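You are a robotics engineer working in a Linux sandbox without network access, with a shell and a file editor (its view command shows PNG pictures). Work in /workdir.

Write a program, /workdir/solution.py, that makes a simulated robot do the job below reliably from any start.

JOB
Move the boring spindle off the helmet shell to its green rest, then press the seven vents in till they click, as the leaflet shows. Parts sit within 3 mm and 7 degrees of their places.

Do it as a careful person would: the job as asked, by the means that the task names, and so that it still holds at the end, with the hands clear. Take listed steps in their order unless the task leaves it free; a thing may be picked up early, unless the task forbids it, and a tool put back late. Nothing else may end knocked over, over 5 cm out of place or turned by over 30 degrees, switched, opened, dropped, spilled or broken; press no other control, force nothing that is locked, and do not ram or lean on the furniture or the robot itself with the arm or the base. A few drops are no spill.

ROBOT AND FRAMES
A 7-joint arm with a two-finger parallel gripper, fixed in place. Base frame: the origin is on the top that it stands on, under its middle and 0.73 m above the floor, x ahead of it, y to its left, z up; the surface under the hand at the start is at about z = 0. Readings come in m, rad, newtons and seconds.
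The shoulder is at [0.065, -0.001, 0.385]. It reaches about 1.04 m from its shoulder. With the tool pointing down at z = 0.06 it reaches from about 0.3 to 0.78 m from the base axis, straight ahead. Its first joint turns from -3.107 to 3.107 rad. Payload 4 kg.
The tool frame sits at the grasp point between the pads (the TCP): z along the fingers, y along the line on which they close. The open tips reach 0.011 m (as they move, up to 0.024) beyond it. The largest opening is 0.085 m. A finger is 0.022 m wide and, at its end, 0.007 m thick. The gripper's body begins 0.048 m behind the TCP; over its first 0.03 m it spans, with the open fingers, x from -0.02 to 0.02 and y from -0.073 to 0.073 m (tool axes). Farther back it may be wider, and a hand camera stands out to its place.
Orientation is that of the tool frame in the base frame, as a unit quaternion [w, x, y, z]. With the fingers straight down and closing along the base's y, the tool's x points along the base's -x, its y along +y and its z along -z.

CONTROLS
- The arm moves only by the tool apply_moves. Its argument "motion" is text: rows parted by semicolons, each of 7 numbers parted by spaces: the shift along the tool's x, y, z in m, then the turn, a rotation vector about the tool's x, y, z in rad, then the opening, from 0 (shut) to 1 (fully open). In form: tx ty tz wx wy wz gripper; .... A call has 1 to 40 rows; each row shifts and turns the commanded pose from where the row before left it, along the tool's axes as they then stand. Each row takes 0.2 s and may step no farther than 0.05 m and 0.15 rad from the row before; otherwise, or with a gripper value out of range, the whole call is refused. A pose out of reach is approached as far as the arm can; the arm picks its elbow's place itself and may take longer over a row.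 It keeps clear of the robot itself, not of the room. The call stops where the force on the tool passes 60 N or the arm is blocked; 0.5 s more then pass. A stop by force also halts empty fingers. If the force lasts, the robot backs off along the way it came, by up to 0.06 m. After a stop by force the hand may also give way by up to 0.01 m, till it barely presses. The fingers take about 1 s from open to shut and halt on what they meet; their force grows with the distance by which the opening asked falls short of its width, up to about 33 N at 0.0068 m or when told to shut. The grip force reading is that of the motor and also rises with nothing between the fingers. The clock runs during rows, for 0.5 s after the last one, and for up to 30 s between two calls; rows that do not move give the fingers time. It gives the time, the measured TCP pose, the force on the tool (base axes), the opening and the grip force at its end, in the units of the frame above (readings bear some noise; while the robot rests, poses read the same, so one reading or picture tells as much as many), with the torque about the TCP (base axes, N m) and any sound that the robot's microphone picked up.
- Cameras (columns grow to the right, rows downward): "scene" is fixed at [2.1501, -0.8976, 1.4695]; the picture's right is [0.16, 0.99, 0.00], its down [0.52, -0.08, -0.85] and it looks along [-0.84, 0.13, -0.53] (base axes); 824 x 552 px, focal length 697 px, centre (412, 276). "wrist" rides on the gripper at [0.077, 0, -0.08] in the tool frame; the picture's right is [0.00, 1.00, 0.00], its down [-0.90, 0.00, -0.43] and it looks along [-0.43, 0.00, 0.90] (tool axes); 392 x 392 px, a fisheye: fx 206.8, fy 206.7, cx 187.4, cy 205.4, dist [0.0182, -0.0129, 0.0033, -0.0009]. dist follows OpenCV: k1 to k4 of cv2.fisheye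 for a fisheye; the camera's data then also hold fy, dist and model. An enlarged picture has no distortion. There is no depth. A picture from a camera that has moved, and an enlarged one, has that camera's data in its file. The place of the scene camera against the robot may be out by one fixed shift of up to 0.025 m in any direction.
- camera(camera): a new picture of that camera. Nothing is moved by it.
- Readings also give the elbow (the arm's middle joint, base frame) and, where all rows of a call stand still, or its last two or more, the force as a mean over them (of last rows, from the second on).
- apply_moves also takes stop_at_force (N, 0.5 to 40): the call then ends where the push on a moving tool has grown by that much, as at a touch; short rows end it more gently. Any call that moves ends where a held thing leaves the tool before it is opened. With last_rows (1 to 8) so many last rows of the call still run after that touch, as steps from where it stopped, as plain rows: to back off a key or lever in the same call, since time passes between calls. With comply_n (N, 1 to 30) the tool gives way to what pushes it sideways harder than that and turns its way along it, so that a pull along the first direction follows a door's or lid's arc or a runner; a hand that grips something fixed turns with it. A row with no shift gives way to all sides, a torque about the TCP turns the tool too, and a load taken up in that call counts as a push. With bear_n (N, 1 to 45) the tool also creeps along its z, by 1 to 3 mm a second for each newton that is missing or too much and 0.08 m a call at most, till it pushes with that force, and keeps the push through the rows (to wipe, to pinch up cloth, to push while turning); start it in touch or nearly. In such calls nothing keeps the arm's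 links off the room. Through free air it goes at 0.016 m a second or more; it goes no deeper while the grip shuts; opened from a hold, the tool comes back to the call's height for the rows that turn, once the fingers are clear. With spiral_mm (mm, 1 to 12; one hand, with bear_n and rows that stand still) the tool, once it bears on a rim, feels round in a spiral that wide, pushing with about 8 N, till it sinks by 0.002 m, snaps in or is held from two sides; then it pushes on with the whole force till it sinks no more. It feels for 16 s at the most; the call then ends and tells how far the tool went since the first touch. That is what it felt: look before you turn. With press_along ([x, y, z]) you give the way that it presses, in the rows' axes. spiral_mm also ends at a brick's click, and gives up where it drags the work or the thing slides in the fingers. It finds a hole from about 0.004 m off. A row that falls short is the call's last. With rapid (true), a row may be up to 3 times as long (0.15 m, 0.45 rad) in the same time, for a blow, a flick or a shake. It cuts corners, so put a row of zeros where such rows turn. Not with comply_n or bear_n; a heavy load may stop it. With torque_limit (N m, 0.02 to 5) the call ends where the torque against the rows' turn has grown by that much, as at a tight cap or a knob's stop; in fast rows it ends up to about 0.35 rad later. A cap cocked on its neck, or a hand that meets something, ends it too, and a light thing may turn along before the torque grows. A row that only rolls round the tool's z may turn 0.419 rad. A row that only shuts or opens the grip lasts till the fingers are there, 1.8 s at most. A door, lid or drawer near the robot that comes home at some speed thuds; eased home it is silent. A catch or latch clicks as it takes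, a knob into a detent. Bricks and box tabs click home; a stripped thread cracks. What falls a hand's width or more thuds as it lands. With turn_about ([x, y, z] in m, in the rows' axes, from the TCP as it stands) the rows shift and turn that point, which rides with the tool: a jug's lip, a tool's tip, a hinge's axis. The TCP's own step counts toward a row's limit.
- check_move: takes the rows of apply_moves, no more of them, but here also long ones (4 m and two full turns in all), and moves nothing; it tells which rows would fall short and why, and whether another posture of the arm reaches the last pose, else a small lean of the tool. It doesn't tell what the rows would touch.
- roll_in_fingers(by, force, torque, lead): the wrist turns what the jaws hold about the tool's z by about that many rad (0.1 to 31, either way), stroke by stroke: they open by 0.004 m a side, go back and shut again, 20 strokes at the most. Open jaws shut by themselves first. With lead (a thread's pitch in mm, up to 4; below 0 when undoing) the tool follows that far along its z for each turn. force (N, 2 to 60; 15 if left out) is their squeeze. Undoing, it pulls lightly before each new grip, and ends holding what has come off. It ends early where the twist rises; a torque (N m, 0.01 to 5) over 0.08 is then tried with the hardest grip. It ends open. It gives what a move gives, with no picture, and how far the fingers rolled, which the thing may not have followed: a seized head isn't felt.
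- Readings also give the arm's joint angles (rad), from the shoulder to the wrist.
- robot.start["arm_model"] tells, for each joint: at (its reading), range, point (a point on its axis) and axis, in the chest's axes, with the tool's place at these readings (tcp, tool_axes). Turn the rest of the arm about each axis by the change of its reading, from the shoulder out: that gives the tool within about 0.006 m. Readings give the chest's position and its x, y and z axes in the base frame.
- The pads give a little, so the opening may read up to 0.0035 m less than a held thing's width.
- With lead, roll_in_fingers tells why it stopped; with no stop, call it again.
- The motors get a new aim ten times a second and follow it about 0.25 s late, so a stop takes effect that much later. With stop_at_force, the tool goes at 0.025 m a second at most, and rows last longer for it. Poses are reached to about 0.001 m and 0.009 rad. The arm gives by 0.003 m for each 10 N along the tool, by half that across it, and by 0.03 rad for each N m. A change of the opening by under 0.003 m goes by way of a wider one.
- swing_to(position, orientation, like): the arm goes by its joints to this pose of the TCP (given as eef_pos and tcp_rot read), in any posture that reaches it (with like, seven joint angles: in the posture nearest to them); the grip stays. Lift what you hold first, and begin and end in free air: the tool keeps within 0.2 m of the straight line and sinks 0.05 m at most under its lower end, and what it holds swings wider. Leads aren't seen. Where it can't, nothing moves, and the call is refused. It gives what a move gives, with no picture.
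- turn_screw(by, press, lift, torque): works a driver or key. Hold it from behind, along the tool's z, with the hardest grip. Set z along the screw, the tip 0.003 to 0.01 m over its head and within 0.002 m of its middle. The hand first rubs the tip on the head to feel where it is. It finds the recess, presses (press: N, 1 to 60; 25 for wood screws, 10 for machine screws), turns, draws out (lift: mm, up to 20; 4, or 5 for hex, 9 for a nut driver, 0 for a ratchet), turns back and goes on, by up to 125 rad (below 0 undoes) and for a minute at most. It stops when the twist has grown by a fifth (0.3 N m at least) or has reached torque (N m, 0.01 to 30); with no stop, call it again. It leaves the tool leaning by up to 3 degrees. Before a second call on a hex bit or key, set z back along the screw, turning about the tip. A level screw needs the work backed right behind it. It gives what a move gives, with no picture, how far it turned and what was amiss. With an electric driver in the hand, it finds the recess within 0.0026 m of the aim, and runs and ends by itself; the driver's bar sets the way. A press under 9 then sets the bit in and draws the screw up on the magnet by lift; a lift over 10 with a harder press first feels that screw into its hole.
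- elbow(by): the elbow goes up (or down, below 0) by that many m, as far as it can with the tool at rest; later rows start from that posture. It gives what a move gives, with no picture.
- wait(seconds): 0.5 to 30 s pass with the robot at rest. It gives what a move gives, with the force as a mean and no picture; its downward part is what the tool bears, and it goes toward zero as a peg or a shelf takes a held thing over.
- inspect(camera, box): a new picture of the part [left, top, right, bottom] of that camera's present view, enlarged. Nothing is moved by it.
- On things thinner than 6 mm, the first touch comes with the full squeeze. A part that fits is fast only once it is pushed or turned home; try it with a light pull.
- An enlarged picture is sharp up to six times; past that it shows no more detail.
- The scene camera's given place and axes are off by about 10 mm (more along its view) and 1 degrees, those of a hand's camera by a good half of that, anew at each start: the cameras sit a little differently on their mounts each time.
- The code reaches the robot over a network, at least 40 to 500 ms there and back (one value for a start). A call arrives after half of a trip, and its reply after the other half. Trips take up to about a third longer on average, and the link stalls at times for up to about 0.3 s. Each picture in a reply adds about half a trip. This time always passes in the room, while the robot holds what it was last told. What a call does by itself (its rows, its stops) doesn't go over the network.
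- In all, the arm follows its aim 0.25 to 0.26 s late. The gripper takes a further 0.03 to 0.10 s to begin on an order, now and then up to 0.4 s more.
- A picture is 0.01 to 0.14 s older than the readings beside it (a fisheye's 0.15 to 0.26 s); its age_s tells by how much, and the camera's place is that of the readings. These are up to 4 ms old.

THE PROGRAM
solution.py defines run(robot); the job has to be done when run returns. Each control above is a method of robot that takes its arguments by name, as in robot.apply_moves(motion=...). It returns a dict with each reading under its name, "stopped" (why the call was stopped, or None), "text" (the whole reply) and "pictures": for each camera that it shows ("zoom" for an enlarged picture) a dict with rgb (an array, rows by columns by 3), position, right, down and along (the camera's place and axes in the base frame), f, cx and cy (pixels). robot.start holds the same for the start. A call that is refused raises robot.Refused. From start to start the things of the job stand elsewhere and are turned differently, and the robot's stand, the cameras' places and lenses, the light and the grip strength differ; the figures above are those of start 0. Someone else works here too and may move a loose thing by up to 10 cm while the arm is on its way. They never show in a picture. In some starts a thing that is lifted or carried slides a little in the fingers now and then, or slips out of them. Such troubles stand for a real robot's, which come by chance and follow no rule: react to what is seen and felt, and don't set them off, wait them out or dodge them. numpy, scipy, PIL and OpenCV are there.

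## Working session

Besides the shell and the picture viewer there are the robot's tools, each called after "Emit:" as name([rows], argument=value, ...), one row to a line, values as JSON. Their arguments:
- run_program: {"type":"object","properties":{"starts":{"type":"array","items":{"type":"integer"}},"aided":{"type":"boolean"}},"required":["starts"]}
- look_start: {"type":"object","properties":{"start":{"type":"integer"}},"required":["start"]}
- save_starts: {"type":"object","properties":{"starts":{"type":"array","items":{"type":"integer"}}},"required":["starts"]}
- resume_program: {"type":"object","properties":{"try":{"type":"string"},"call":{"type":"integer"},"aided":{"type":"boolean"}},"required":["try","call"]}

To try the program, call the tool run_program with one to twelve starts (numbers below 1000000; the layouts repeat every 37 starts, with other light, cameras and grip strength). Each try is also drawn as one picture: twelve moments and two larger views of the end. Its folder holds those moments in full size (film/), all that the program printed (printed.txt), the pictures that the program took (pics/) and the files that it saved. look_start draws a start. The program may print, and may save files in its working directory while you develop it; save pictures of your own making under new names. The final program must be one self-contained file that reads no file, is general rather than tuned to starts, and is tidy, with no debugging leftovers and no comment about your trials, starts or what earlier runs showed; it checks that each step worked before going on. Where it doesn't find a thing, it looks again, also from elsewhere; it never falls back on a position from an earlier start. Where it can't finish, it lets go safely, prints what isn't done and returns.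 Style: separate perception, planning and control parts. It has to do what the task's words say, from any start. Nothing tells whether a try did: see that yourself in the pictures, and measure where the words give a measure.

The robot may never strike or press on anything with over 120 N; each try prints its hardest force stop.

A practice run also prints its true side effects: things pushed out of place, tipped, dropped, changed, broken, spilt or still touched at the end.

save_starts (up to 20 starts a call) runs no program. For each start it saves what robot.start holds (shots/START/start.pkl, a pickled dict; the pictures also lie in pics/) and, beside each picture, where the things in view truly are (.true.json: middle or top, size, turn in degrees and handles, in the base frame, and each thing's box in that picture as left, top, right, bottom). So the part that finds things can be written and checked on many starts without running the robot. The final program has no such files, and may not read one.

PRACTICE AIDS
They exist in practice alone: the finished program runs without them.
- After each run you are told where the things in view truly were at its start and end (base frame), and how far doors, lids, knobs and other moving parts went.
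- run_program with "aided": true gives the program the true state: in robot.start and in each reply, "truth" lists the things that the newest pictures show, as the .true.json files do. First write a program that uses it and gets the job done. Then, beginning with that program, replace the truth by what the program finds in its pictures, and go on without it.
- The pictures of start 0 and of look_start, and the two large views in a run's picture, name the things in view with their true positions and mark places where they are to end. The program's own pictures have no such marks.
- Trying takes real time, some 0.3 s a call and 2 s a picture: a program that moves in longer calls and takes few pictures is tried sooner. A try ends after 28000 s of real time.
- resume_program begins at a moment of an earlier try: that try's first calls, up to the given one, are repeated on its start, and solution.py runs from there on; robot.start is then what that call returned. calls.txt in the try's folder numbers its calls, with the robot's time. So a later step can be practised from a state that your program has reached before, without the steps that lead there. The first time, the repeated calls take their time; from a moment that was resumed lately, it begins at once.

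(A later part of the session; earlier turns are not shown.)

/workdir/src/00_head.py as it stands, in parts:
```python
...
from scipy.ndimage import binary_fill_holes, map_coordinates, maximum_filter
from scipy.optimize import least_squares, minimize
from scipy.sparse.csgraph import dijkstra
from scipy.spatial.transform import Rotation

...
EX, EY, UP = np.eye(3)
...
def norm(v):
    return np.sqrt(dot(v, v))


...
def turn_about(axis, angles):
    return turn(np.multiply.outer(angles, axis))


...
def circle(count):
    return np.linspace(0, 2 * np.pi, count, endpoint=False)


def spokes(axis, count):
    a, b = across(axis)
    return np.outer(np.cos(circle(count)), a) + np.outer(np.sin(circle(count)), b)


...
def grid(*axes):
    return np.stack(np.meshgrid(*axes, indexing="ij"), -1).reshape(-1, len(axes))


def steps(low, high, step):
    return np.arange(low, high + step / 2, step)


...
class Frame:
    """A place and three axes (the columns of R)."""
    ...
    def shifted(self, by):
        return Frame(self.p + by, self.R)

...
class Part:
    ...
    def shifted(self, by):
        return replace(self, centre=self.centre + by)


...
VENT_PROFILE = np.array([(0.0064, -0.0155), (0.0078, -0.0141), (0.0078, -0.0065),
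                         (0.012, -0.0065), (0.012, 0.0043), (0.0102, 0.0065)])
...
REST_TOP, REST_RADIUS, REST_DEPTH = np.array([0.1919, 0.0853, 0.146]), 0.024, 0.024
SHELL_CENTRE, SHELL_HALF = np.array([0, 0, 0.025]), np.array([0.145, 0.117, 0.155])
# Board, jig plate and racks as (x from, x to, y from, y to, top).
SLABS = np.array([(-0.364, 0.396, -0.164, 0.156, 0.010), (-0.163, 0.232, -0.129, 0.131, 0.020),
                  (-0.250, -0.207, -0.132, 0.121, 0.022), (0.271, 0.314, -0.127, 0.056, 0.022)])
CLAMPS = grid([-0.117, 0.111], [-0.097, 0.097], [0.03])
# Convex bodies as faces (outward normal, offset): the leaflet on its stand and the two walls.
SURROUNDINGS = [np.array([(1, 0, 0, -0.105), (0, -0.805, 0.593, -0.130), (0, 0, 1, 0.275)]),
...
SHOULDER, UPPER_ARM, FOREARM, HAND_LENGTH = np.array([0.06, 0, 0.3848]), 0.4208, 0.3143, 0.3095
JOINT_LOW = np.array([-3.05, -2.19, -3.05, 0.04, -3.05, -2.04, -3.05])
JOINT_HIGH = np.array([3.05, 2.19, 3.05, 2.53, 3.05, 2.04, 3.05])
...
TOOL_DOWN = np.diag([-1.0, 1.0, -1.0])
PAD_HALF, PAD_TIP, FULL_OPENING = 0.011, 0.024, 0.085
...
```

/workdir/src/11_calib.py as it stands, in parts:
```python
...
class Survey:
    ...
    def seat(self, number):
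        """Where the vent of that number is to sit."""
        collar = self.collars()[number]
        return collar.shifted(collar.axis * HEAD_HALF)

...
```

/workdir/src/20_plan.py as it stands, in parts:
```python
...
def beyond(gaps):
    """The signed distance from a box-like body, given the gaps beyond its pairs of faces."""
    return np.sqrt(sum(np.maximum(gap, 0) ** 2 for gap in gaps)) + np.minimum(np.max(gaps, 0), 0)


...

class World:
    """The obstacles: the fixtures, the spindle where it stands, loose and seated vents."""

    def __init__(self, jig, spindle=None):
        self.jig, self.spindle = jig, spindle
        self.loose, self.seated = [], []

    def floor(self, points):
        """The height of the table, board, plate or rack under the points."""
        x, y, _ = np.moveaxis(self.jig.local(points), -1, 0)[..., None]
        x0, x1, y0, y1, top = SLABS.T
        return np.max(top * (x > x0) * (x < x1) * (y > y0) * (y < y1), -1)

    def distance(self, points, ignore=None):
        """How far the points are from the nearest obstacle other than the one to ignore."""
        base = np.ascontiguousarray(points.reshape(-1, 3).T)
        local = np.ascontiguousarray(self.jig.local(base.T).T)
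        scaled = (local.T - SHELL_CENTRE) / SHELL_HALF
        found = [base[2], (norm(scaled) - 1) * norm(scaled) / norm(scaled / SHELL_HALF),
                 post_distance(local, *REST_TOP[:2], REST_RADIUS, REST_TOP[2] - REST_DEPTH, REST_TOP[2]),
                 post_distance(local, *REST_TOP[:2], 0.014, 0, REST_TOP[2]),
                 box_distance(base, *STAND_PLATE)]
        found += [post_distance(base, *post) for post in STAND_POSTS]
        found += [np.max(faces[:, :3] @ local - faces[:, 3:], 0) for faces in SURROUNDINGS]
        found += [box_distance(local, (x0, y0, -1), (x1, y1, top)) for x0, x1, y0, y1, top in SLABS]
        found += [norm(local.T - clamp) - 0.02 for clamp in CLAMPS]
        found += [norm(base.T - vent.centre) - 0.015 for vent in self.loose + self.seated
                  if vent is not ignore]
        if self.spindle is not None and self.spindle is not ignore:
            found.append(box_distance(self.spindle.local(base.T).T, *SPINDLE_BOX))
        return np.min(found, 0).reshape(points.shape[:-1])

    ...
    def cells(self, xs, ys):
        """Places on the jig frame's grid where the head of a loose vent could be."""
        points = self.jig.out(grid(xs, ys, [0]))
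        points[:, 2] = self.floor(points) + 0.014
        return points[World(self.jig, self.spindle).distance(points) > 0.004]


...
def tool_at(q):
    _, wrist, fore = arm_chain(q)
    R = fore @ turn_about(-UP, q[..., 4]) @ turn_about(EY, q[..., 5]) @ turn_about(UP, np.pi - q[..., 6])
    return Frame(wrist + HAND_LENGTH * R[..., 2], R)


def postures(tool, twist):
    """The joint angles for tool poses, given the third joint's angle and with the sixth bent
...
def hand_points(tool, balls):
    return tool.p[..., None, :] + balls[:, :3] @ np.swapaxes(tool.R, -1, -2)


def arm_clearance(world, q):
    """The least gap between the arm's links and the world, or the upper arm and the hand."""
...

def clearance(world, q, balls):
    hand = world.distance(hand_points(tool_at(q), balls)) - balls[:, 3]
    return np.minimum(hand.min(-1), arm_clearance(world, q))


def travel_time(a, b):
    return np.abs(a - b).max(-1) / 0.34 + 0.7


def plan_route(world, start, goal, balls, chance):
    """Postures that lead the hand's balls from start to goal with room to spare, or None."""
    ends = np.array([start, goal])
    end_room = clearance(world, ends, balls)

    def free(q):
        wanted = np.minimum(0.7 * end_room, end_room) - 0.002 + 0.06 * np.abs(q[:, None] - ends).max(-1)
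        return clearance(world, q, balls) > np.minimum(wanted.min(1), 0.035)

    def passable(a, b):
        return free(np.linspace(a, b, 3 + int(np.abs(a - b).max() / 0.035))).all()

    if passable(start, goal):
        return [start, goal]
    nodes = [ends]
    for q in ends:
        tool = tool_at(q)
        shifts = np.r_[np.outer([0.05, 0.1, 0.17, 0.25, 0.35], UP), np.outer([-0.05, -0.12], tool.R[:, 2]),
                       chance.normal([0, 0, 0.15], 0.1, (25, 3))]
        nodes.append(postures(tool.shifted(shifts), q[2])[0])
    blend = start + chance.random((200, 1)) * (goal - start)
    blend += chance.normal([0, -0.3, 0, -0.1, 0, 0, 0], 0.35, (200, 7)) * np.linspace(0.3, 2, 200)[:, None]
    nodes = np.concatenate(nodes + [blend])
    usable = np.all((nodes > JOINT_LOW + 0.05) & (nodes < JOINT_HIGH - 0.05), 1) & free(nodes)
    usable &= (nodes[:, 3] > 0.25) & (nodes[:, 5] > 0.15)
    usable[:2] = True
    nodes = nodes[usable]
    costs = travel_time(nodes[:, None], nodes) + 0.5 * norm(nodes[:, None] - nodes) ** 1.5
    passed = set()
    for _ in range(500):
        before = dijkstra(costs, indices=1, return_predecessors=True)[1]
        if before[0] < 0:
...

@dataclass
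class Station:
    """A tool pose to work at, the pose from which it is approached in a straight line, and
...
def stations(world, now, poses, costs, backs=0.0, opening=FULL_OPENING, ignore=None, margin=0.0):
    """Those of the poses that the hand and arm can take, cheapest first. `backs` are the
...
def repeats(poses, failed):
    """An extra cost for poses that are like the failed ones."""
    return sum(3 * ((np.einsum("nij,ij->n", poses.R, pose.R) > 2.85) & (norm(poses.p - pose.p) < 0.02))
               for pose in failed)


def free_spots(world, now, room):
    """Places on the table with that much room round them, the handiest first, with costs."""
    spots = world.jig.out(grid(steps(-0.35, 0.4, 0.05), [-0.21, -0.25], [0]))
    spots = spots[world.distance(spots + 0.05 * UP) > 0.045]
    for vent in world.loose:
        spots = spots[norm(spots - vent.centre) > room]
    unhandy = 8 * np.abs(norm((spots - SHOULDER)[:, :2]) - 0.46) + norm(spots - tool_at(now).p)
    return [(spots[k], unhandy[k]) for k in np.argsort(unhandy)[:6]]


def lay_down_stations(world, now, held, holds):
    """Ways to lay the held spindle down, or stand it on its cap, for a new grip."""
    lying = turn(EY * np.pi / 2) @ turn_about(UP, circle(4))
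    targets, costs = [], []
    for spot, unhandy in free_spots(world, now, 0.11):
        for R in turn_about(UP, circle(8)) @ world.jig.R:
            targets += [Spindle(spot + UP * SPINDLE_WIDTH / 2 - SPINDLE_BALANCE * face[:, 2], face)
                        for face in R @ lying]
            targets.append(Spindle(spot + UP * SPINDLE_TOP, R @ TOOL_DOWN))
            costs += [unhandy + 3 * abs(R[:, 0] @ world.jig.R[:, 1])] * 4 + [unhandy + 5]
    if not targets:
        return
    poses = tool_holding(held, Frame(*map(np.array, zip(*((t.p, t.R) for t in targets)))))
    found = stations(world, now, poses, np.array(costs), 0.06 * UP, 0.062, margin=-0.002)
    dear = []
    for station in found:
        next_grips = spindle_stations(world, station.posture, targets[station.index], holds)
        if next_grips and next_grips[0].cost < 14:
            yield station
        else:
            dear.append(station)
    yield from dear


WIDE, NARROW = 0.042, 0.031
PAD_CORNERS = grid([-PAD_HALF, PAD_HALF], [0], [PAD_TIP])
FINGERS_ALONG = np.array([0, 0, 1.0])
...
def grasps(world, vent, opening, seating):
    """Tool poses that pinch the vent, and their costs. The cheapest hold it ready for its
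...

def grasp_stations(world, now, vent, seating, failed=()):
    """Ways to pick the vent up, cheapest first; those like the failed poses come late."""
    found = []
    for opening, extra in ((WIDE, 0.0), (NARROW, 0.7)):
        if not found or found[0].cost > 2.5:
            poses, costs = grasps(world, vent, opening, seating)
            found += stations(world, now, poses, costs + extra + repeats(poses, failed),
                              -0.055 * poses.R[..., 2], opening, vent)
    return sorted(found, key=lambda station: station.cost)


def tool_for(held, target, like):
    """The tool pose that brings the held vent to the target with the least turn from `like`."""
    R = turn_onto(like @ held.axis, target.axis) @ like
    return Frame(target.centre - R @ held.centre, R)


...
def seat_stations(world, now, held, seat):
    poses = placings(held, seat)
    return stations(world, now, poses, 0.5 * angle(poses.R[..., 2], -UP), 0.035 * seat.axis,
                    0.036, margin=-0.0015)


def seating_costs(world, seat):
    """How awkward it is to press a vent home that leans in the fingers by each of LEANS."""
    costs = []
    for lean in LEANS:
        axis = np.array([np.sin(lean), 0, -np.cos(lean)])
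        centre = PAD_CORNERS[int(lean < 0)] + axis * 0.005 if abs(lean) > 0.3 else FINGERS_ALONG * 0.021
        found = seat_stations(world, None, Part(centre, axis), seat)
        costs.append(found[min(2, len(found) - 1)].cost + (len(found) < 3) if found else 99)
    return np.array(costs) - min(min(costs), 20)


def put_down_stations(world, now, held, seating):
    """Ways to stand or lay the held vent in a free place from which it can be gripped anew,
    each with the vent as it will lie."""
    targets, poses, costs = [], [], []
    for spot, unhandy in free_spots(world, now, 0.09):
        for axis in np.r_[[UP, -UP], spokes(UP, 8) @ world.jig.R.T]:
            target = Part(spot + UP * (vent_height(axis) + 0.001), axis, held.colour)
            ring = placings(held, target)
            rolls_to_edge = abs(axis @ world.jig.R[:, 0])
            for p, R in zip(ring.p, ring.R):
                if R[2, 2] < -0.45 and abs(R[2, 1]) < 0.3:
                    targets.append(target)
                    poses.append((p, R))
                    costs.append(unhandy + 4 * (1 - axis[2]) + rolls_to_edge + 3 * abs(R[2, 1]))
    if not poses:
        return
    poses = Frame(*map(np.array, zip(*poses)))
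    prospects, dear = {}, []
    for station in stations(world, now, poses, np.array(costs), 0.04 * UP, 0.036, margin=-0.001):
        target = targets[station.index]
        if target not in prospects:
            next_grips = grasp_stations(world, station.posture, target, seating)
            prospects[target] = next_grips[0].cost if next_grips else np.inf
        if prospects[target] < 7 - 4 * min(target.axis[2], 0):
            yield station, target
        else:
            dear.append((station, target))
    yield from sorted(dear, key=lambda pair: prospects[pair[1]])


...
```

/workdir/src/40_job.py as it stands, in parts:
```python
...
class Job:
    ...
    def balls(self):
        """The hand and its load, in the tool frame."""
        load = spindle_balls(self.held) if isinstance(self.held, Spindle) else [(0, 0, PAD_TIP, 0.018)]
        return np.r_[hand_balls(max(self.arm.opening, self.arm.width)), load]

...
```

```bash
cd /workdir && grep -n -v "saw\|tile\|like" runs/016_start2/log.txt | cut -c1-230 | sed -n 8,75p
```

```text
12:   move [0.1834 0.2265 0.4   ] miss [-0.0552 -0.1974  0.2   ] F [0.9, 0.3, 1.4] w 0.0851 q [0.962, -0.096, -0.091, 1.97, -0.014, 1.271, 0.524] t 22.1 
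13:  route 1
15:   move [0.5001 0.4241 0.4   ] miss [-0.2628  0.1197 -0.2   ] F [-0.2, 0.0, 0.0] w 0.0851 q [0.763, 0.791, -0.005, 0.691, 0.005, 1.663, 2.375] t 31.6 
16:calibrated [0.3629 0.3277 0.    ] -0.00309902532602766 [-0.0041  0.0013  0.0079 -0.0017 -0.0089 -0.0016] [-0.      0.0002 -0.0004  0.      0.0002  0.0001 -0.0002 -0.0003  0.0002 -0.0001 -0.0001 -0.0003  0.0003 -0.0006 -0.0001 -
17:collars [-54.558  -31.365  166.8069 -52.2334  29.8649 167.0192  -0.3217 -49.0201 166.9543  -0.0355  52.0377 166.4479  48.6426 -28.189  167.0365  53.9954  30.3562 167.1461] truth [([0.363, 0.327, 0.242], 0.0, 0)]
18:  route 1
20:   move [0.3171 0.3542 0.427 ] miss [0.0497 0.1149 0.4   ] F [0.5, 0.9, -0.1] w 0.0851 q [0.958, 0.305, 0.026, 1.422, -0.009, 1.412, 1.688] t 42.2 
21:  route 1
23:   move [0.4028 0.3334 0.45  ] miss [ 0.3361 -0.2482  0.1   ] F [-0.3, -0.2, -0.3] w 0.0851 q [0.777, 0.4, 0.017, 1.211, -0.01, 1.529, -0.763] t 53.2 
24:spindle 0.58 [0.3628 0.3307 0.2422] 3.132724507616412 [ 0.0164 -0.0521  0.9985] [([0.363, 0.327, 0.242], 0.0, 0)]
25:  route 1
27:   move [0.3648 0.3244 0.3631] miss [0.0285 0.1958 0.0352] F [0.3, 0.4, -0.5] w 0.0851 q [0.775, 0.344, -0.009, 1.581, -0.049, 1.19, -0.775] t 62.0 
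28:pick spindle 0.4187578760681174 [ 0.    -0.     0.112] [ 0. -0. -1.] 0.085 check 0.6323845006419306 [-0.0011  0.     -0.0008]
29:   move [0.3636 0.3281 0.2932] miss [0.4771 1.2468 0.8306] F [-0.4, -0.2, 0.1] w 0.0851 q [0.78, 0.424, -0.014, 1.702, -0.049, 0.991, -0.775] t 68.2 
30:   move [0.3636 0.3281 0.2932] miss [ 1.1771 -1.3532  0.4306] F [-0.8, -3.6, 0.6] w 0.0442 q [0.782, 0.428, -0.01, 1.696, -0.042, 1.004, -0.78] t 70.6 
31:   move [0.3636 0.3281 0.3312] miss [ 0.9771  0.8468 -0.6694] F [0.1, 0.0, -5.6] w 0.044 q [0.777, 0.382, -0.014, 1.635, -0.049, 1.1, -0.78] t 73.0 
32:spindle in hand 0.57 [  1.0675   1.6089 112.8871] [-1.7943 -1.0562] centre [0.3627 0.331  0.2783] 2.0575053419177887 [([0.364, 0.331, 0.279], -1.0, 2)] [-0.02, 0.02, 0.01]
33:  route 1
35:   move [0.5577 0.4128 0.3049] miss [ 0.0973  0.4629 -0.5757] F [0.3, -0.3, -5.2] w 0.044 q [0.681, 0.927, 0.017, 0.721, -0.049, 1.504, -0.67] t 80.5 
36:spindle in hand 0.66 [  1.9125   1.6372 112.8966] [-2.2065 -0.9684] centre [0.5555 0.4138 0.2528] 0.5140745654517425 [([0.556, 0.414, 0.253], 0.0, 1)] [0.01, -0.03, 0.01]
37:   move [0.5577 0.413  0.2849] miss [-0.0709  0.568   0.102 ] F [-0.4, -0.4, -5.5] w 0.044 q [0.682, 0.942, 0.019, 0.749, -0.047, 1.47, -0.67] t 86.1 
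38:spindle in hand 0.66 [  2.0046   1.113  113.2612] [-2.2857 -0.7391] centre [0.5554 0.4139 0.2332] 0.22809098898087907 [([0.556, 0.414, 0.234], 0.0, 1)] [0.0, 0.01, 0.0]
39:   move [0.5577 0.413  0.2469] miss [ 0.6291 -0.132  11.102 ] F [0.5, -0.4, -3.7] w 0.044 q [0.677, 0.958, 0.016, 0.803, -0.051, 1.4, -0.663] t 94.5 stopped in row 18: the force on the tool changed by as much 
40:spindle in hand 0.67 [  2.2774   1.5467 112.7064] [-2.3926 -1.013 ] centre [0.5561 0.4135 0.2063] 0.09877970496956653 [([0.556, 0.413, 0.206], 0.0, 1)] [-0.02, -0.05, 0.02]
41:   move [0.5583 0.4129 0.258 ] miss [0.1 0.6 0.2] F [0.2, 1.3, -0.5] w 0.0615 q [0.677, 0.96, 0.016, 0.798, -0.051, 1.405, -0.665] t 100.1 
42:   move [0.561  0.4116 0.3279] miss [0.045  0.8674 1.0619] F [-1.0, 0.5, 0.0] w 0.0615 q [0.674, 0.944, 0.019, 0.606, -0.052, 1.613, -0.67] t 102.2 
43:  route 1
45:   move [0.5824 0.3676 0.3913] miss [-0.0497  0.0401  0.017 ] F [0.4, 0.1, -0.2] w 0.0615 q [0.613, 0.897, 0.016, 0.501, -0.016, 1.742, -1.653] t 106.1 
46:  route 1
48:   move [0.5188 0.4252 0.4185] miss [-0.0062  0.1268  0.3134] F [0.4, 0.3, -0.5] w 0.0615 q [0.737, 0.857, -0.042, 0.499, 0.035, 1.784, 1.861] t 120.1 
49:spindle nan [0.5527 0.3389 0.4624] 89.53095112456259 [ 0.7169 -0.6972  0.0082] [([0.555, 0.413, 0.206], 0.0, 0)]
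50:SETBACK there was no free way to go
51:  route 1
53:   move [0.5101 0.44   0.3913] miss [0.3496 0.2408 0.117 ] F [-0.2, 0.0, -0.3] w 0.0615 q [0.761, 0.853, -0.045, 0.592, 0.038, 1.693, 1.831] t 126.6 
54:  route 1
56:   move [0.5666 0.3749 0.4167] miss [ 0.0254 -0.1656 -0.0671] F [0.3, -1.2, 0.0] w 0.0615 q [0.648, 0.876, 0.065, 0.461, -0.054, 1.805, -1.667] t 140.4 
57:spindle 0.64 [0.5551 0.4184 0.2058] 4.735222865880335 [ 0.0008 -0.0825  0.9966] [([0.555, 0.413, 0.206], 0.0, 0)]
58:  route 1
60:   move [0.5552 0.4085 0.3264] miss [-0.3403  0.2493  0.3832] F [0.2, -0.4, 0.0] w 0.0615 q [0.665, 0.834, 0.021, 0.84, -0.08, 1.414, -2.203] t 149.4 
61:   move [0.5552 0.4085 0.3264] miss [-0.2403  0.2493  0.3832] F [-0.5, 0.0, -0.6] w 0.0851 q [0.665, 0.834, 0.021, 0.84, -0.08, 1.415, -2.201] t 151.2 
62:pick spindle 0.42826474202121956 [-0.    -0.     0.112] [ 0. -0. -1.] 0.085 check 0.7592570166003767 [-0.0002  0.0023 -0.0017]
63:   move [0.5552 0.4142 0.2567] miss [-1.4869 -0.629  -0.1557] F [0.0, -0.4, 0.7] w 0.0851 q [0.675, 0.883, 0.024, 0.967, -0.087, 1.239, -2.194] t 157.0 
64:   move [0.5552 0.4142 0.2567] miss [-0.9869 -0.529   0.9443] F [0.8, -1.8, 0.0] w 0.044 q [0.675, 0.883, 0.026, 0.965, -0.086, 1.241, -2.196] t 159.2 
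65:   move [0.5552 0.4142 0.3047] miss [-0.9869 -0.729  -0.7557] F [0.2, -0.5, -6.0] w 0.044 q [0.675, 0.853, 0.031, 0.873, -0.091, 1.363, -2.201] t 162.0 
66:spindle in hand 0.77 [  9.6977  -0.0306 111.5964] [-5.3648  0.1236] centre [0.5542 0.4138 0.2526] 0.6263383309519087 [([0.554, 0.413, 0.252], 1.0, 0)] [0.0, 0.0, -0.02]
67:   move [0.5554 0.4125 0.304 ] miss [-0.1414  0.4615 -0.4141] F [0.0, 0.0, -5.7] w 0.044 q [0.668, 0.848, 0.03, 0.887, -0.099, 1.349, -2.21] t 167.0 
68:spindle in hand 0.77 [  9.9998   0.0013 111.4603] [-5.3719  0.1746] centre [0.5547 0.413  0.2523] 0.20786954789970227 [([0.555, 0.413, 0.252], 0.0, 1)] [0.01, 0.02, -0.01]
69:   move [0.5556 0.4128 0.2839] miss [ 0.1247 -0.2372 -1.3064] F [0.3, 0.0, -5.8] w 0.044 q [0.656, 0.866, 0.002, 0.918, -0.08, 1.304, -2.215] t 173.0 
70:spindle in hand 0.77 [  9.7306  -0.1552 111.5981] [-5.325   0.0965] centre [0.5556 0.4134 0.2321] 0.0872910974377491 [([0.556, 0.413, 0.232], 0.0, 1)] [0.03, 0.01, 0.01]
71:   move [0.5556 0.4128 0.2459] miss [-0.4753 -0.2372 11.5936] F [0.3, 0.1, -3.4] w 0.044 q [0.66, 0.881, 0.005, 0.969, -0.084, 1.237, -2.208] t 181.3 stopped in row 18: the force on the tool changed by as much 
72:spindle in hand 0.77 [ 10.3118   0.3225 111.6345] [-5.4934 -0.0175] centre [0.5547 0.4129 0.2064] 0.25460489473025305 [([0.555, 0.413, 0.206], 0.0, 1)] [-0.04, -0.01, 0.0]
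73:   move [0.5551 0.4126 0.2575] miss [0.7 0.9 0.4] F [0.0, 0.5, 0.3] w 0.0625 q [0.66, 0.885, 0.005, 0.962, -0.084, 1.241, -2.21] t 186.5 
74:   move [0.5552 0.4062 0.3272] miss [ 2.3239 -0.0731  0.6957] F [0.3, -0.4, -0.3] w 0.0628 q [0.653, 0.836, 0.016, 0.833, -0.087, 1.419, -2.21] t 188.6 
75:  route 1
77:   move [0.5548 0.3602 0.3914] miss [-0.2434 -0.1792  0.6102] F [-0.5, -0.4, 0.3] w 0.0628 q [0.642, 0.78, 0.049, 0.733, -0.038, 1.623, -2.178] t 190.4 
78:  route 1
80:   move [0.5095 0.424  0.4157] miss [-0.1188 -0.0763  0.0672] F [0.2, -0.8, 0.4] w 0.0628 q [0.754, 0.82, -0.007, 0.581, 0.007, 1.74, 1.857] t 205.9 
81:spindle nan [0.5264 0.3462 0.4616] 89.09881157973832 [ 0.5056 -0.8626  0.0157] [([0.555, 0.413, 0.206], 0.0, 0)]
82:SETBACK there was no free way to go
83:   move [0.5089 0.4397 0.3914] miss [0.3559 0.8208 0.9102] F [-0.5, -0.5, 1.1] w 0.0628 q [0.771, 0.857, -0.01, 0.583, 0.01, 1.703, 1.843] t 212.2 
84:  route 1
86:   move [0.5663 0.3748 0.4169] miss [-0.1189  0.3421  0.3242] F [0.3, 0.4, -1.1] w 0.0628 q [0.641, 0.878, 0.026, 0.459, -0.021, 1.803, -1.674] t 226.1 
87:spindle 0.65 [0.5547 0.4181 0.206 ] 4.661720311270662 [ 0.0025 -0.0812  0.9967] [([0.555, 0.413, 0.206], 0.0, 0)]
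88:  route 1
90:   move [0.555  0.4082 0.3266] miss [-0.6495 -0.0242  0.0316] F [-0.7, 0.2, -0.1] w 0.0626 q [0.651, 0.841, -0.017, 0.827, -0.051, 1.426, -2.208] t 234.8 
91:   move [0.555  0.4082 0.3266] miss [-0.4495 -0.0242  0.3316] F [0.0, 0.5, 0.8] w 0.0853 q [0.653, 0.84, -0.014, 0.829, -0.052, 1.424, -2.215] t 236.6 
92:pick spindle 0.42480102108208284 [-0.     0.     0.112] [-0. -0. -1.] 0.085 check 0.7610218447934467 [-0.      0.0028 -0.0021]
93:   move [0.5549 0.4139 0.2568] miss [-0.8741  0.2894  0.6   ] F [0.6, -0.4, 0.1] w 0.0853 q [0.661, 0.888, -0.009, 0.956, -0.058, 1.25, -2.211] t 242.4 
```

```bash
cd /workdir && rm -rf src_bak_017 && cp -r src src_bak_017 && cat > /tmp/ed1.py <<'EOF'
import re
def sub(path, old, new, count=1):
    s=open(path).read()
    assert s.count(old)>=1, (path, old)
    assert count!=1 or s.count(old)==1, (path, old, s.count(old))
    open(path,'w').write(s.replace(old,new))
def between(path, a, b, new):
    s=open(path).read(); i=s.index(a); j=s.index(b,i) if b else len(s)
    open(path,'w').write(s[:i]+new+s[j:])
EOF
cp /tmp/ed1.py tools/ed.py && cat > /tmp/e.py <<'EOF'
exec(open('tools/ed.py').read())
H,P,C,J='src/00_head.py','src/20_plan.py','src/30_control.py','src/40_job.py'
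sub(H,'''SHELL_CENTRE, SHELL_HALF = np.array([0, 0, 0.025]), np.array([0.145, 0.117, 0.155])
''','''# The shell: a flat brim, an upright wall with these radii all round, and a dome on that.
SHELL_RADII = np.array([127, 129, 120, 111, 107, 112, 123, 132, 134, 138, 128, 115, 106, 104, 105, 114]) / 1000
BRIM_WIDTH, BRIM_TOP, WALL_TOP, DOME_HEIGHT = 0.015, 0.026, 0.052, 0.128
CLAMPS = np.array([(-0.108, 0.092, 0.026), (0.099, 0.091, 0.026),
                   (-0.110, -0.094, 0.026), (0.088, -0.081, 0.026)])
''')
sub(H,'''CLAMPS = grid([-0.117, 0.111], [-0.097, 0.097], [0.03])
''','''TABLE_FRONT, TABLE_END = -0.34, 0.6
''')
sub(P,'''class World:
''','''def shell_radius(x, y):
    """The radius of the shell's wall towards a place of the jig's frame."""
    return np.interp(np.arctan2(y, x), circle(len(SHELL_RADII)), SHELL_RADII, period=2 * np.pi)


def shell_distance(xyz):
    wall, spread = shell_radius(*xyz[:2]), np.hypot(*xyz[:2])
    out, up = spread / wall, np.maximum(xyz[2] - WALL_TOP, 0) / DOME_HEIGHT
    size = np.hypot(out, up) + 1e-9
    return np.minimum((size - 1) * size / (np.hypot(out / wall, up / DOME_HEIGHT) + 1e-9),
                      beyond([spread - wall - BRIM_WIDTH, xyz[2] - BRIM_TOP]))


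class World:
''')
sub(P,'''    def distance(self, points, ignore=None):''','''    def dome(self, points):
        """The height of the shell under the points; 0 beside it."""
        x, y, _ = np.moveaxis(self.jig.local(points), -1, 0)
        inside = np.maximum(1 - (np.hypot(x, y) / shell_radius(x, y)) ** 2, 0)
        return (inside > 0) * WALL_TOP + DOME_HEIGHT * np.sqrt(inside)

    def hazard(self, points):
        """About how likely a thing that falls from the points is to roll off the table or
        into a corner. From the shell it runs outwards."""
        local = self.jig.local(points)[..., :2]
        runs = np.where(self.dome(points) > 0, 0.36 / (norm(local) + 0.01), 1)
        edge = np.minimum(runs * local[..., 1] - TABLE_FRONT, TABLE_END - runs * local[..., 0])
        fall = np.clip(points[..., 2] - self.floor(points) - 0.016, 0, 0.17)
        return np.exp(-np.maximum(edge, 0) / (0.012 + 0.4 * fall)) + 0.3 * fall

    def distance(self, points, ignore=None):''')
sub(P,'''        scaled = (local.T - SHELL_CENTRE) / SHELL_HALF
        found = [base[2], (norm(scaled) - 1) * norm(scaled) / norm(scaled / SHELL_HALF),
''','''        found = [base[2], shell_distance(local),
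''')
sub(P,"norm(local.T - clamp) - 0.02 for","norm(local.T - clamp) - 0.016 for")
sub(P,'''        points[:, 2] = self.floor(points) + 0.014
        return points[World(self.jig, self.spindle).distance(points) > 0.004]
''','''        dome = self.dome(points)
        points[:, 2] = np.maximum(self.floor(points), dome) + 0.014
        level = (dome == 0) | (dome > 0.155)
        return points[level & (World(self.jig, self.spindle).distance(points) > 0.002)]
''')
between(P,'def clearance(world, q, balls):','@dataclass\nclass Station','''def clearance(world, q, balls):
    """The least gap round the arm and the balls; small balls, as at the fingers, need less."""
    hand = world.distance(hand_points(tool_at(q), balls)) - balls[:, 3]
    return np.minimum((hand * np.where(balls[:, 3] < 0.02, 1.6, 1)).min(-1), arm_clearance(world, q))


def travel_time(a, b):
    return np.abs(a - b).max(-1) / 0.34 + 0.7


def fingertips(tool):
    return tool.p + PAD_TIP * tool.R[..., 2]


def high_postures(start, goal, chance):
    """Postures over either end of a way, and scattered over its middle."""
    found = []
    for q in (start, goal):
        tool = tool_at(q)
        shifts = np.r_[np.outer([0.02, 0.05, 0.1, 0.17, 0.25, 0.35], UP),
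                       np.outer([-0.05, -0.12], tool.R[:, 2]), chance.normal([0, 0, 0.15], 0.1, (25, 3))]
        found.append(postures(tool.shifted(shifts), q[2])[0])
    scatter = chance.normal([0, -0.3, 0, -0.1, 0, 0, 0], 0.35, (200, 7)) * np.linspace(0.3, 2, 200)[:, None]
    return np.concatenate(found + [start + chance.random((200, 1)) * (goal - start) + scatter])


def low_postures(world, start, goal):
    """Postures with the fingertips a little over the table, or beside and over the shell."""
    low = world.jig.out(grid(steps(-0.42, 0.42, 0.07), steps(-0.26, 0.23, 0.07), [0]))
    low[:, 2] = world.floor(low[:, None] + 0.03 * spokes(UP, 6)).max(1) + 0.046
    high = world.jig.out(grid(steps(-0.28, 0.28, 0.07), steps(-0.12, 0.16, 0.07), [0.15, 0.24]))
    found = []
    for q in np.linspace(start, goal, 3):
        R = np.broadcast_to(tool_at(q).R, (len(low) + len(high), 3, 3))
        posture, room = postures(Frame(np.r_[low, high] - PAD_TIP * R[..., 2], R), q[2])
        found.append(posture[room > 0.05])
    return np.concatenate(found)


def carrying_costs(world, nodes):
    """For each pair of postures, by how much a load's hazard makes the way between them dearer;
    0 where that way is long or leads through the shell."""
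    tips = fingertips(tool_at(nodes))
    a, b = np.nonzero(np.triu(norm(tips[:, None] - tips) < 0.4))
    ways = np.linspace(tips[a], tips[b], 5)
    costs = np.zeros((len(nodes), len(nodes)))
    costs[a, b] = costs[b, a] = (1 + 60 * world.hazard(ways).mean(0)) * np.all(ways[..., 2] > world.dome(ways), 0)
    return costs


def plan_route(world, start, goal, balls, loaded, chance):
    """Postures that lead the hand's balls from start to goal with room to spare, or None.
    A load is carried low, and away from the table's edge."""
    ends = np.array([start, goal])
    end_room = clearance(world, ends, balls)

    def free(q):
        wanted = np.minimum(0.7 * end_room, end_room) - 0.002 + 0.06 * np.abs(q[:, None] - ends).max(-1)
        return clearance(world, q, balls) > np.minimum(wanted.min(1), 0.035)

    def passable(a, b):
        return free(np.linspace(a, b, 3 + int(np.abs(a - b).max() / 0.035))).all()

    if not loaded and passable(start, goal):
        return [start, goal]
    nodes = high_postures(start, goal, chance)
    if loaded:
        nodes = np.r_[nodes, low_postures(world, start, goal)]
    usable = np.all((nodes > JOINT_LOW + 0.05) & (nodes < JOINT_HIGH - 0.05), 1) & free(nodes)
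    nodes = np.r_[ends, nodes[usable & (nodes[:, 3] > 0.25) & (nodes[:, 5] > 0.15)]]
    costs = travel_time(nodes[:, None], nodes) + 0.5 * norm(nodes[:, None] - nodes) ** 1.5
    costs = csr_matrix(costs * carrying_costs(world, nodes) if loaded else costs)
    passed = set()
    for _ in range(500):
        lengths, before = dijkstra(costs, indices=1, return_predecessors=True)
        if lengths[0] == np.inf:
            break
        route = [0]
        while route[-1] != 1:
            route.append(before[route[-1]])
        for a, b in zip(route, route[1:]):
            if (a, b) not in passed and not passable(nodes[a], nodes[b]):
                costs[a, b] = costs[b, a] = np.inf
                break
            passed.add((a, b))
        else:
            return list(nodes[route])
    return None


''')
sub(H,'from scipy.optimize import least_squares, minimize\n','from scipy.optimize import least_squares\nfrom scipy.sparse import csr_matrix\n')
between(P,'def free_spots(world, now, room):','def lay_down_stations','''def free_spots(world, now, size, room):
    """Level places of that half size with that much room round them, the handiest first, with costs."""
    spots = world.jig.out(grid(steps(-0.4, 0.45, 0.025), steps(-0.26, 0.24, 0.025), [0]))
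    spots[:, 2] = world.floor(spots)
    level = np.all(world.floor(spots[:, None] + size * spokes(UP, 12)) == spots[:, 2:], 1)
    spots = spots[level & (world.distance(spots + 0.06 * UP) > 0.05)]
    for vent in world.loose:
        spots = spots[norm(spots - vent.centre) > room]
    unhandy = 8 * np.abs(norm((spots - SHOULDER)[:, :2]) - 0.46) + 8 * norm(spots - tool_at(now).p)
    unhandy += 10 * world.hazard(spots + 0.06 * UP) - 8 * np.minimum(world.distance(spots + 0.15 * UP), 0.13)
    chosen = []
    for k in np.argsort(unhandy):
        if len(chosen) < 6 and all(norm(spots[k] - spot) > 0.06 for spot, _ in chosen):
            chosen.append((spots[k], unhandy[k]))
    return chosen


''')
sub(P,'free_spots(world, now, 0.11)','free_spots(world, now, 0.06, 0.11)')
sub(P,'free_spots(world, now, 0.09)','free_spots(world, now, 0.028, 0.07)')
sub(P,'np.array(costs), 0.04 * UP, 0.036, margin=-0.001)','np.array(costs), 0.025 * UP, 0.036, margin=-0.001)')
between(P,'def grasp_stations(','def tool_for(','''def pinches(vent, opening):
    """Tool poses that just catch the vent between the pads, to get it out of a corner, and
    their costs."""
    yaw, lean, roll, x, z = grid(circle(24), steps(-1.05, 1.05, 0.35), [-0.4, 0, 0.4],
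                                 [-0.006, 0, 0.006], [0.016, 0.02, 0.023, 0.0255]).T
    R = turn_about(UP, yaw) @ turn_about(EY, lean) @ turn_about(EX, roll) @ TOOL_DOWN
    along = R[..., 1] @ vent.axis
    skew = np.sqrt(np.maximum(1 - along ** 2, 0))
    ahead, behind = (np.max(VENT_PROFILE @ [skew, side * along], 0) for side in (1, -1))
    places = vent.centre - np.einsum("nij,nj->ni", R, np.c_[x, (behind - ahead) / 2, z])
    costs = 16 + 4e4 * (z - 0.016) ** 2 + 150 * np.abs(x) + np.abs(lean) + 3 * np.abs(roll) + 4 * skew * np.abs(along)
    fits = ahead + behind < opening - 0.004
    return Frame(places[fits], R[fits]), costs[fits]


def grasp_stations(world, now, vent, seating, failed=(), anyhow=False):
    """Ways to pick the vent up, cheapest first; those like the failed poses come late."""
    found = []

    def add(poses, costs, opening):
        found.extend(stations(world, now, poses, costs + 0.7 * (opening == NARROW) + repeats(poses, failed),
                              -0.055 * poses.R[..., 2], opening, vent))
        found.sort(key=lambda station: station.cost)

    for opening in (WIDE, NARROW):
        if not found or found[0].cost > 2.5:
            add(*grasps(world, vent, opening, seating), opening)
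    for opening in (WIDE, NARROW):
        if anyhow and (not found or found[0].cost > 19):
            add(*pinches(vent, opening), opening)
    return found


''')
sub(P,'''def seating_costs(''','''def sheltered_stations(world, now, held, seat):
    """Ways to bring the held vent over its seat, each from an entry near by from which it
    would not roll off the table."""
    hovers = [station.pose.shifted(HOVER * seat.axis) for station in seat_stations(world, now, held, seat)[:5]]
    over = seat.centre + HOVER * seat.axis
    entries = np.r_[[over], world.jig.out(grid(steps(-0.12, 0.12, 0.04), [0, 0.04], [0.235]))]
    hazards = world.hazard(np.linspace(entries, over, 6))
    costs = 60 * (hazards[0] + 2 * norm(entries - over) * hazards.mean(0))
    found = []
    for rank, hover in enumerate(hovers):
        poses = Frame(np.tile(hover.p, (len(entries), 1)), np.tile(hover.R, (len(entries), 1, 1)))
        found += stations(world, now, poses, costs + 0.5 * rank, entries - over, 0.036, margin=0.004)[:2]
    return sorted(found, key=lambda station: station.cost)


def seating_costs(''')
sub(P,"WIDE, NARROW = 0.042, 0.031\n","WIDE, NARROW, HOVER = 0.042, 0.031, 0.045\n")
EOF
python /tmp/e.py && cat tools/tplan.py
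```

```text
exec(open('/workdir/tools/load.py').read())
def truth_vents(s):
    J,V=truth(s); out=[]
    for x in V:
        t=np.radians(x['tilt']); a=np.radians(x['yaw'])
        ax=np.array([np.sin(t)*np.cos(a),np.sin(t)*np.sin(a),np.cos(t)])
        out.append(Part(np.array(x['centre'])+ax*0.0045,ax,x['name'].split()[0]))
    return J,out
if __name__=='__main__':
  for s in map(int,sys.argv[1:]) if len(sys.argv)>1 else range(37):
    J,V=truth_vents(s); w=World(J); w.spindle=J.out(REST_TOP); w.loose=list(V)
    d=pickle.load(open(f'shots/{s}/start.pkl','rb')); qm=np.array(d['joint angles'])
    T=Frame(np.array(d['eef_pos']),Rotation.from_quat(np.roll(d['tcp_rot'],-1)).as_matrix())
    q=posture_at(T,qm); assert np.abs(q-qm).max()<0.08,(q,qm)
    t0=time.time(); o=f'{s:2d}'; tt=0
    def go(st):
        global q,tt
        r=plan_route(w,q,st.posture,WIDE); q=st.posture
        if r is None: return 'NOROUTE'
        t=sum(travel_time(a,b) for a,b in zip(r,r[1:])); tt+=t
        return f'{len(r)-1}'
    for c in COLLARS:
        vs=[v for v in w.loose if v.colour==c.colour]
        if not vs: o+=' | -'; continue
        v=vs[0]; o+=f' | {v.colour[0]}{np.degrees(angle(v.axis,UP)):.0f}'
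        seat=c.shifted(c.axis*HEAD_HALF).out_of(J); sc=seating_costs(w,seat)
        for _ in range(4):
            st=grasp_stations(w,q,v,sc)
            if not st: o+=' NOGRASP'; w.loose.remove(v); break
            st=st[0]; held=v.within(st.pose); o+=f' c{st.cost:.1f} f{np.degrees(np.arctan2(held.axis[0],-held.axis[2])):.0f}{"n" if st.opening<WIDE else ""} r'+go(st); w.loose.remove(v)
            if insertable(held):
                seat=c.shifted(c.axis*HEAD_HALF).out_of(J); ss=seat_stations(w,q,held,seat)
                o+=(','+go(ss[0]) if ss else ' NOSEAT'); w.seated.append(seat); break
            p=next(put_down_stations(w,q,held,sc),None)
            if p is None: o+=' NOPUT'; break
            o+=','+go(p[0])+' put'; v=p[1]; w.loose.append(v)
    print(o,f' [{time.time()-t0:.0f}s, travel {tt:.0f}]',flush=True)
```

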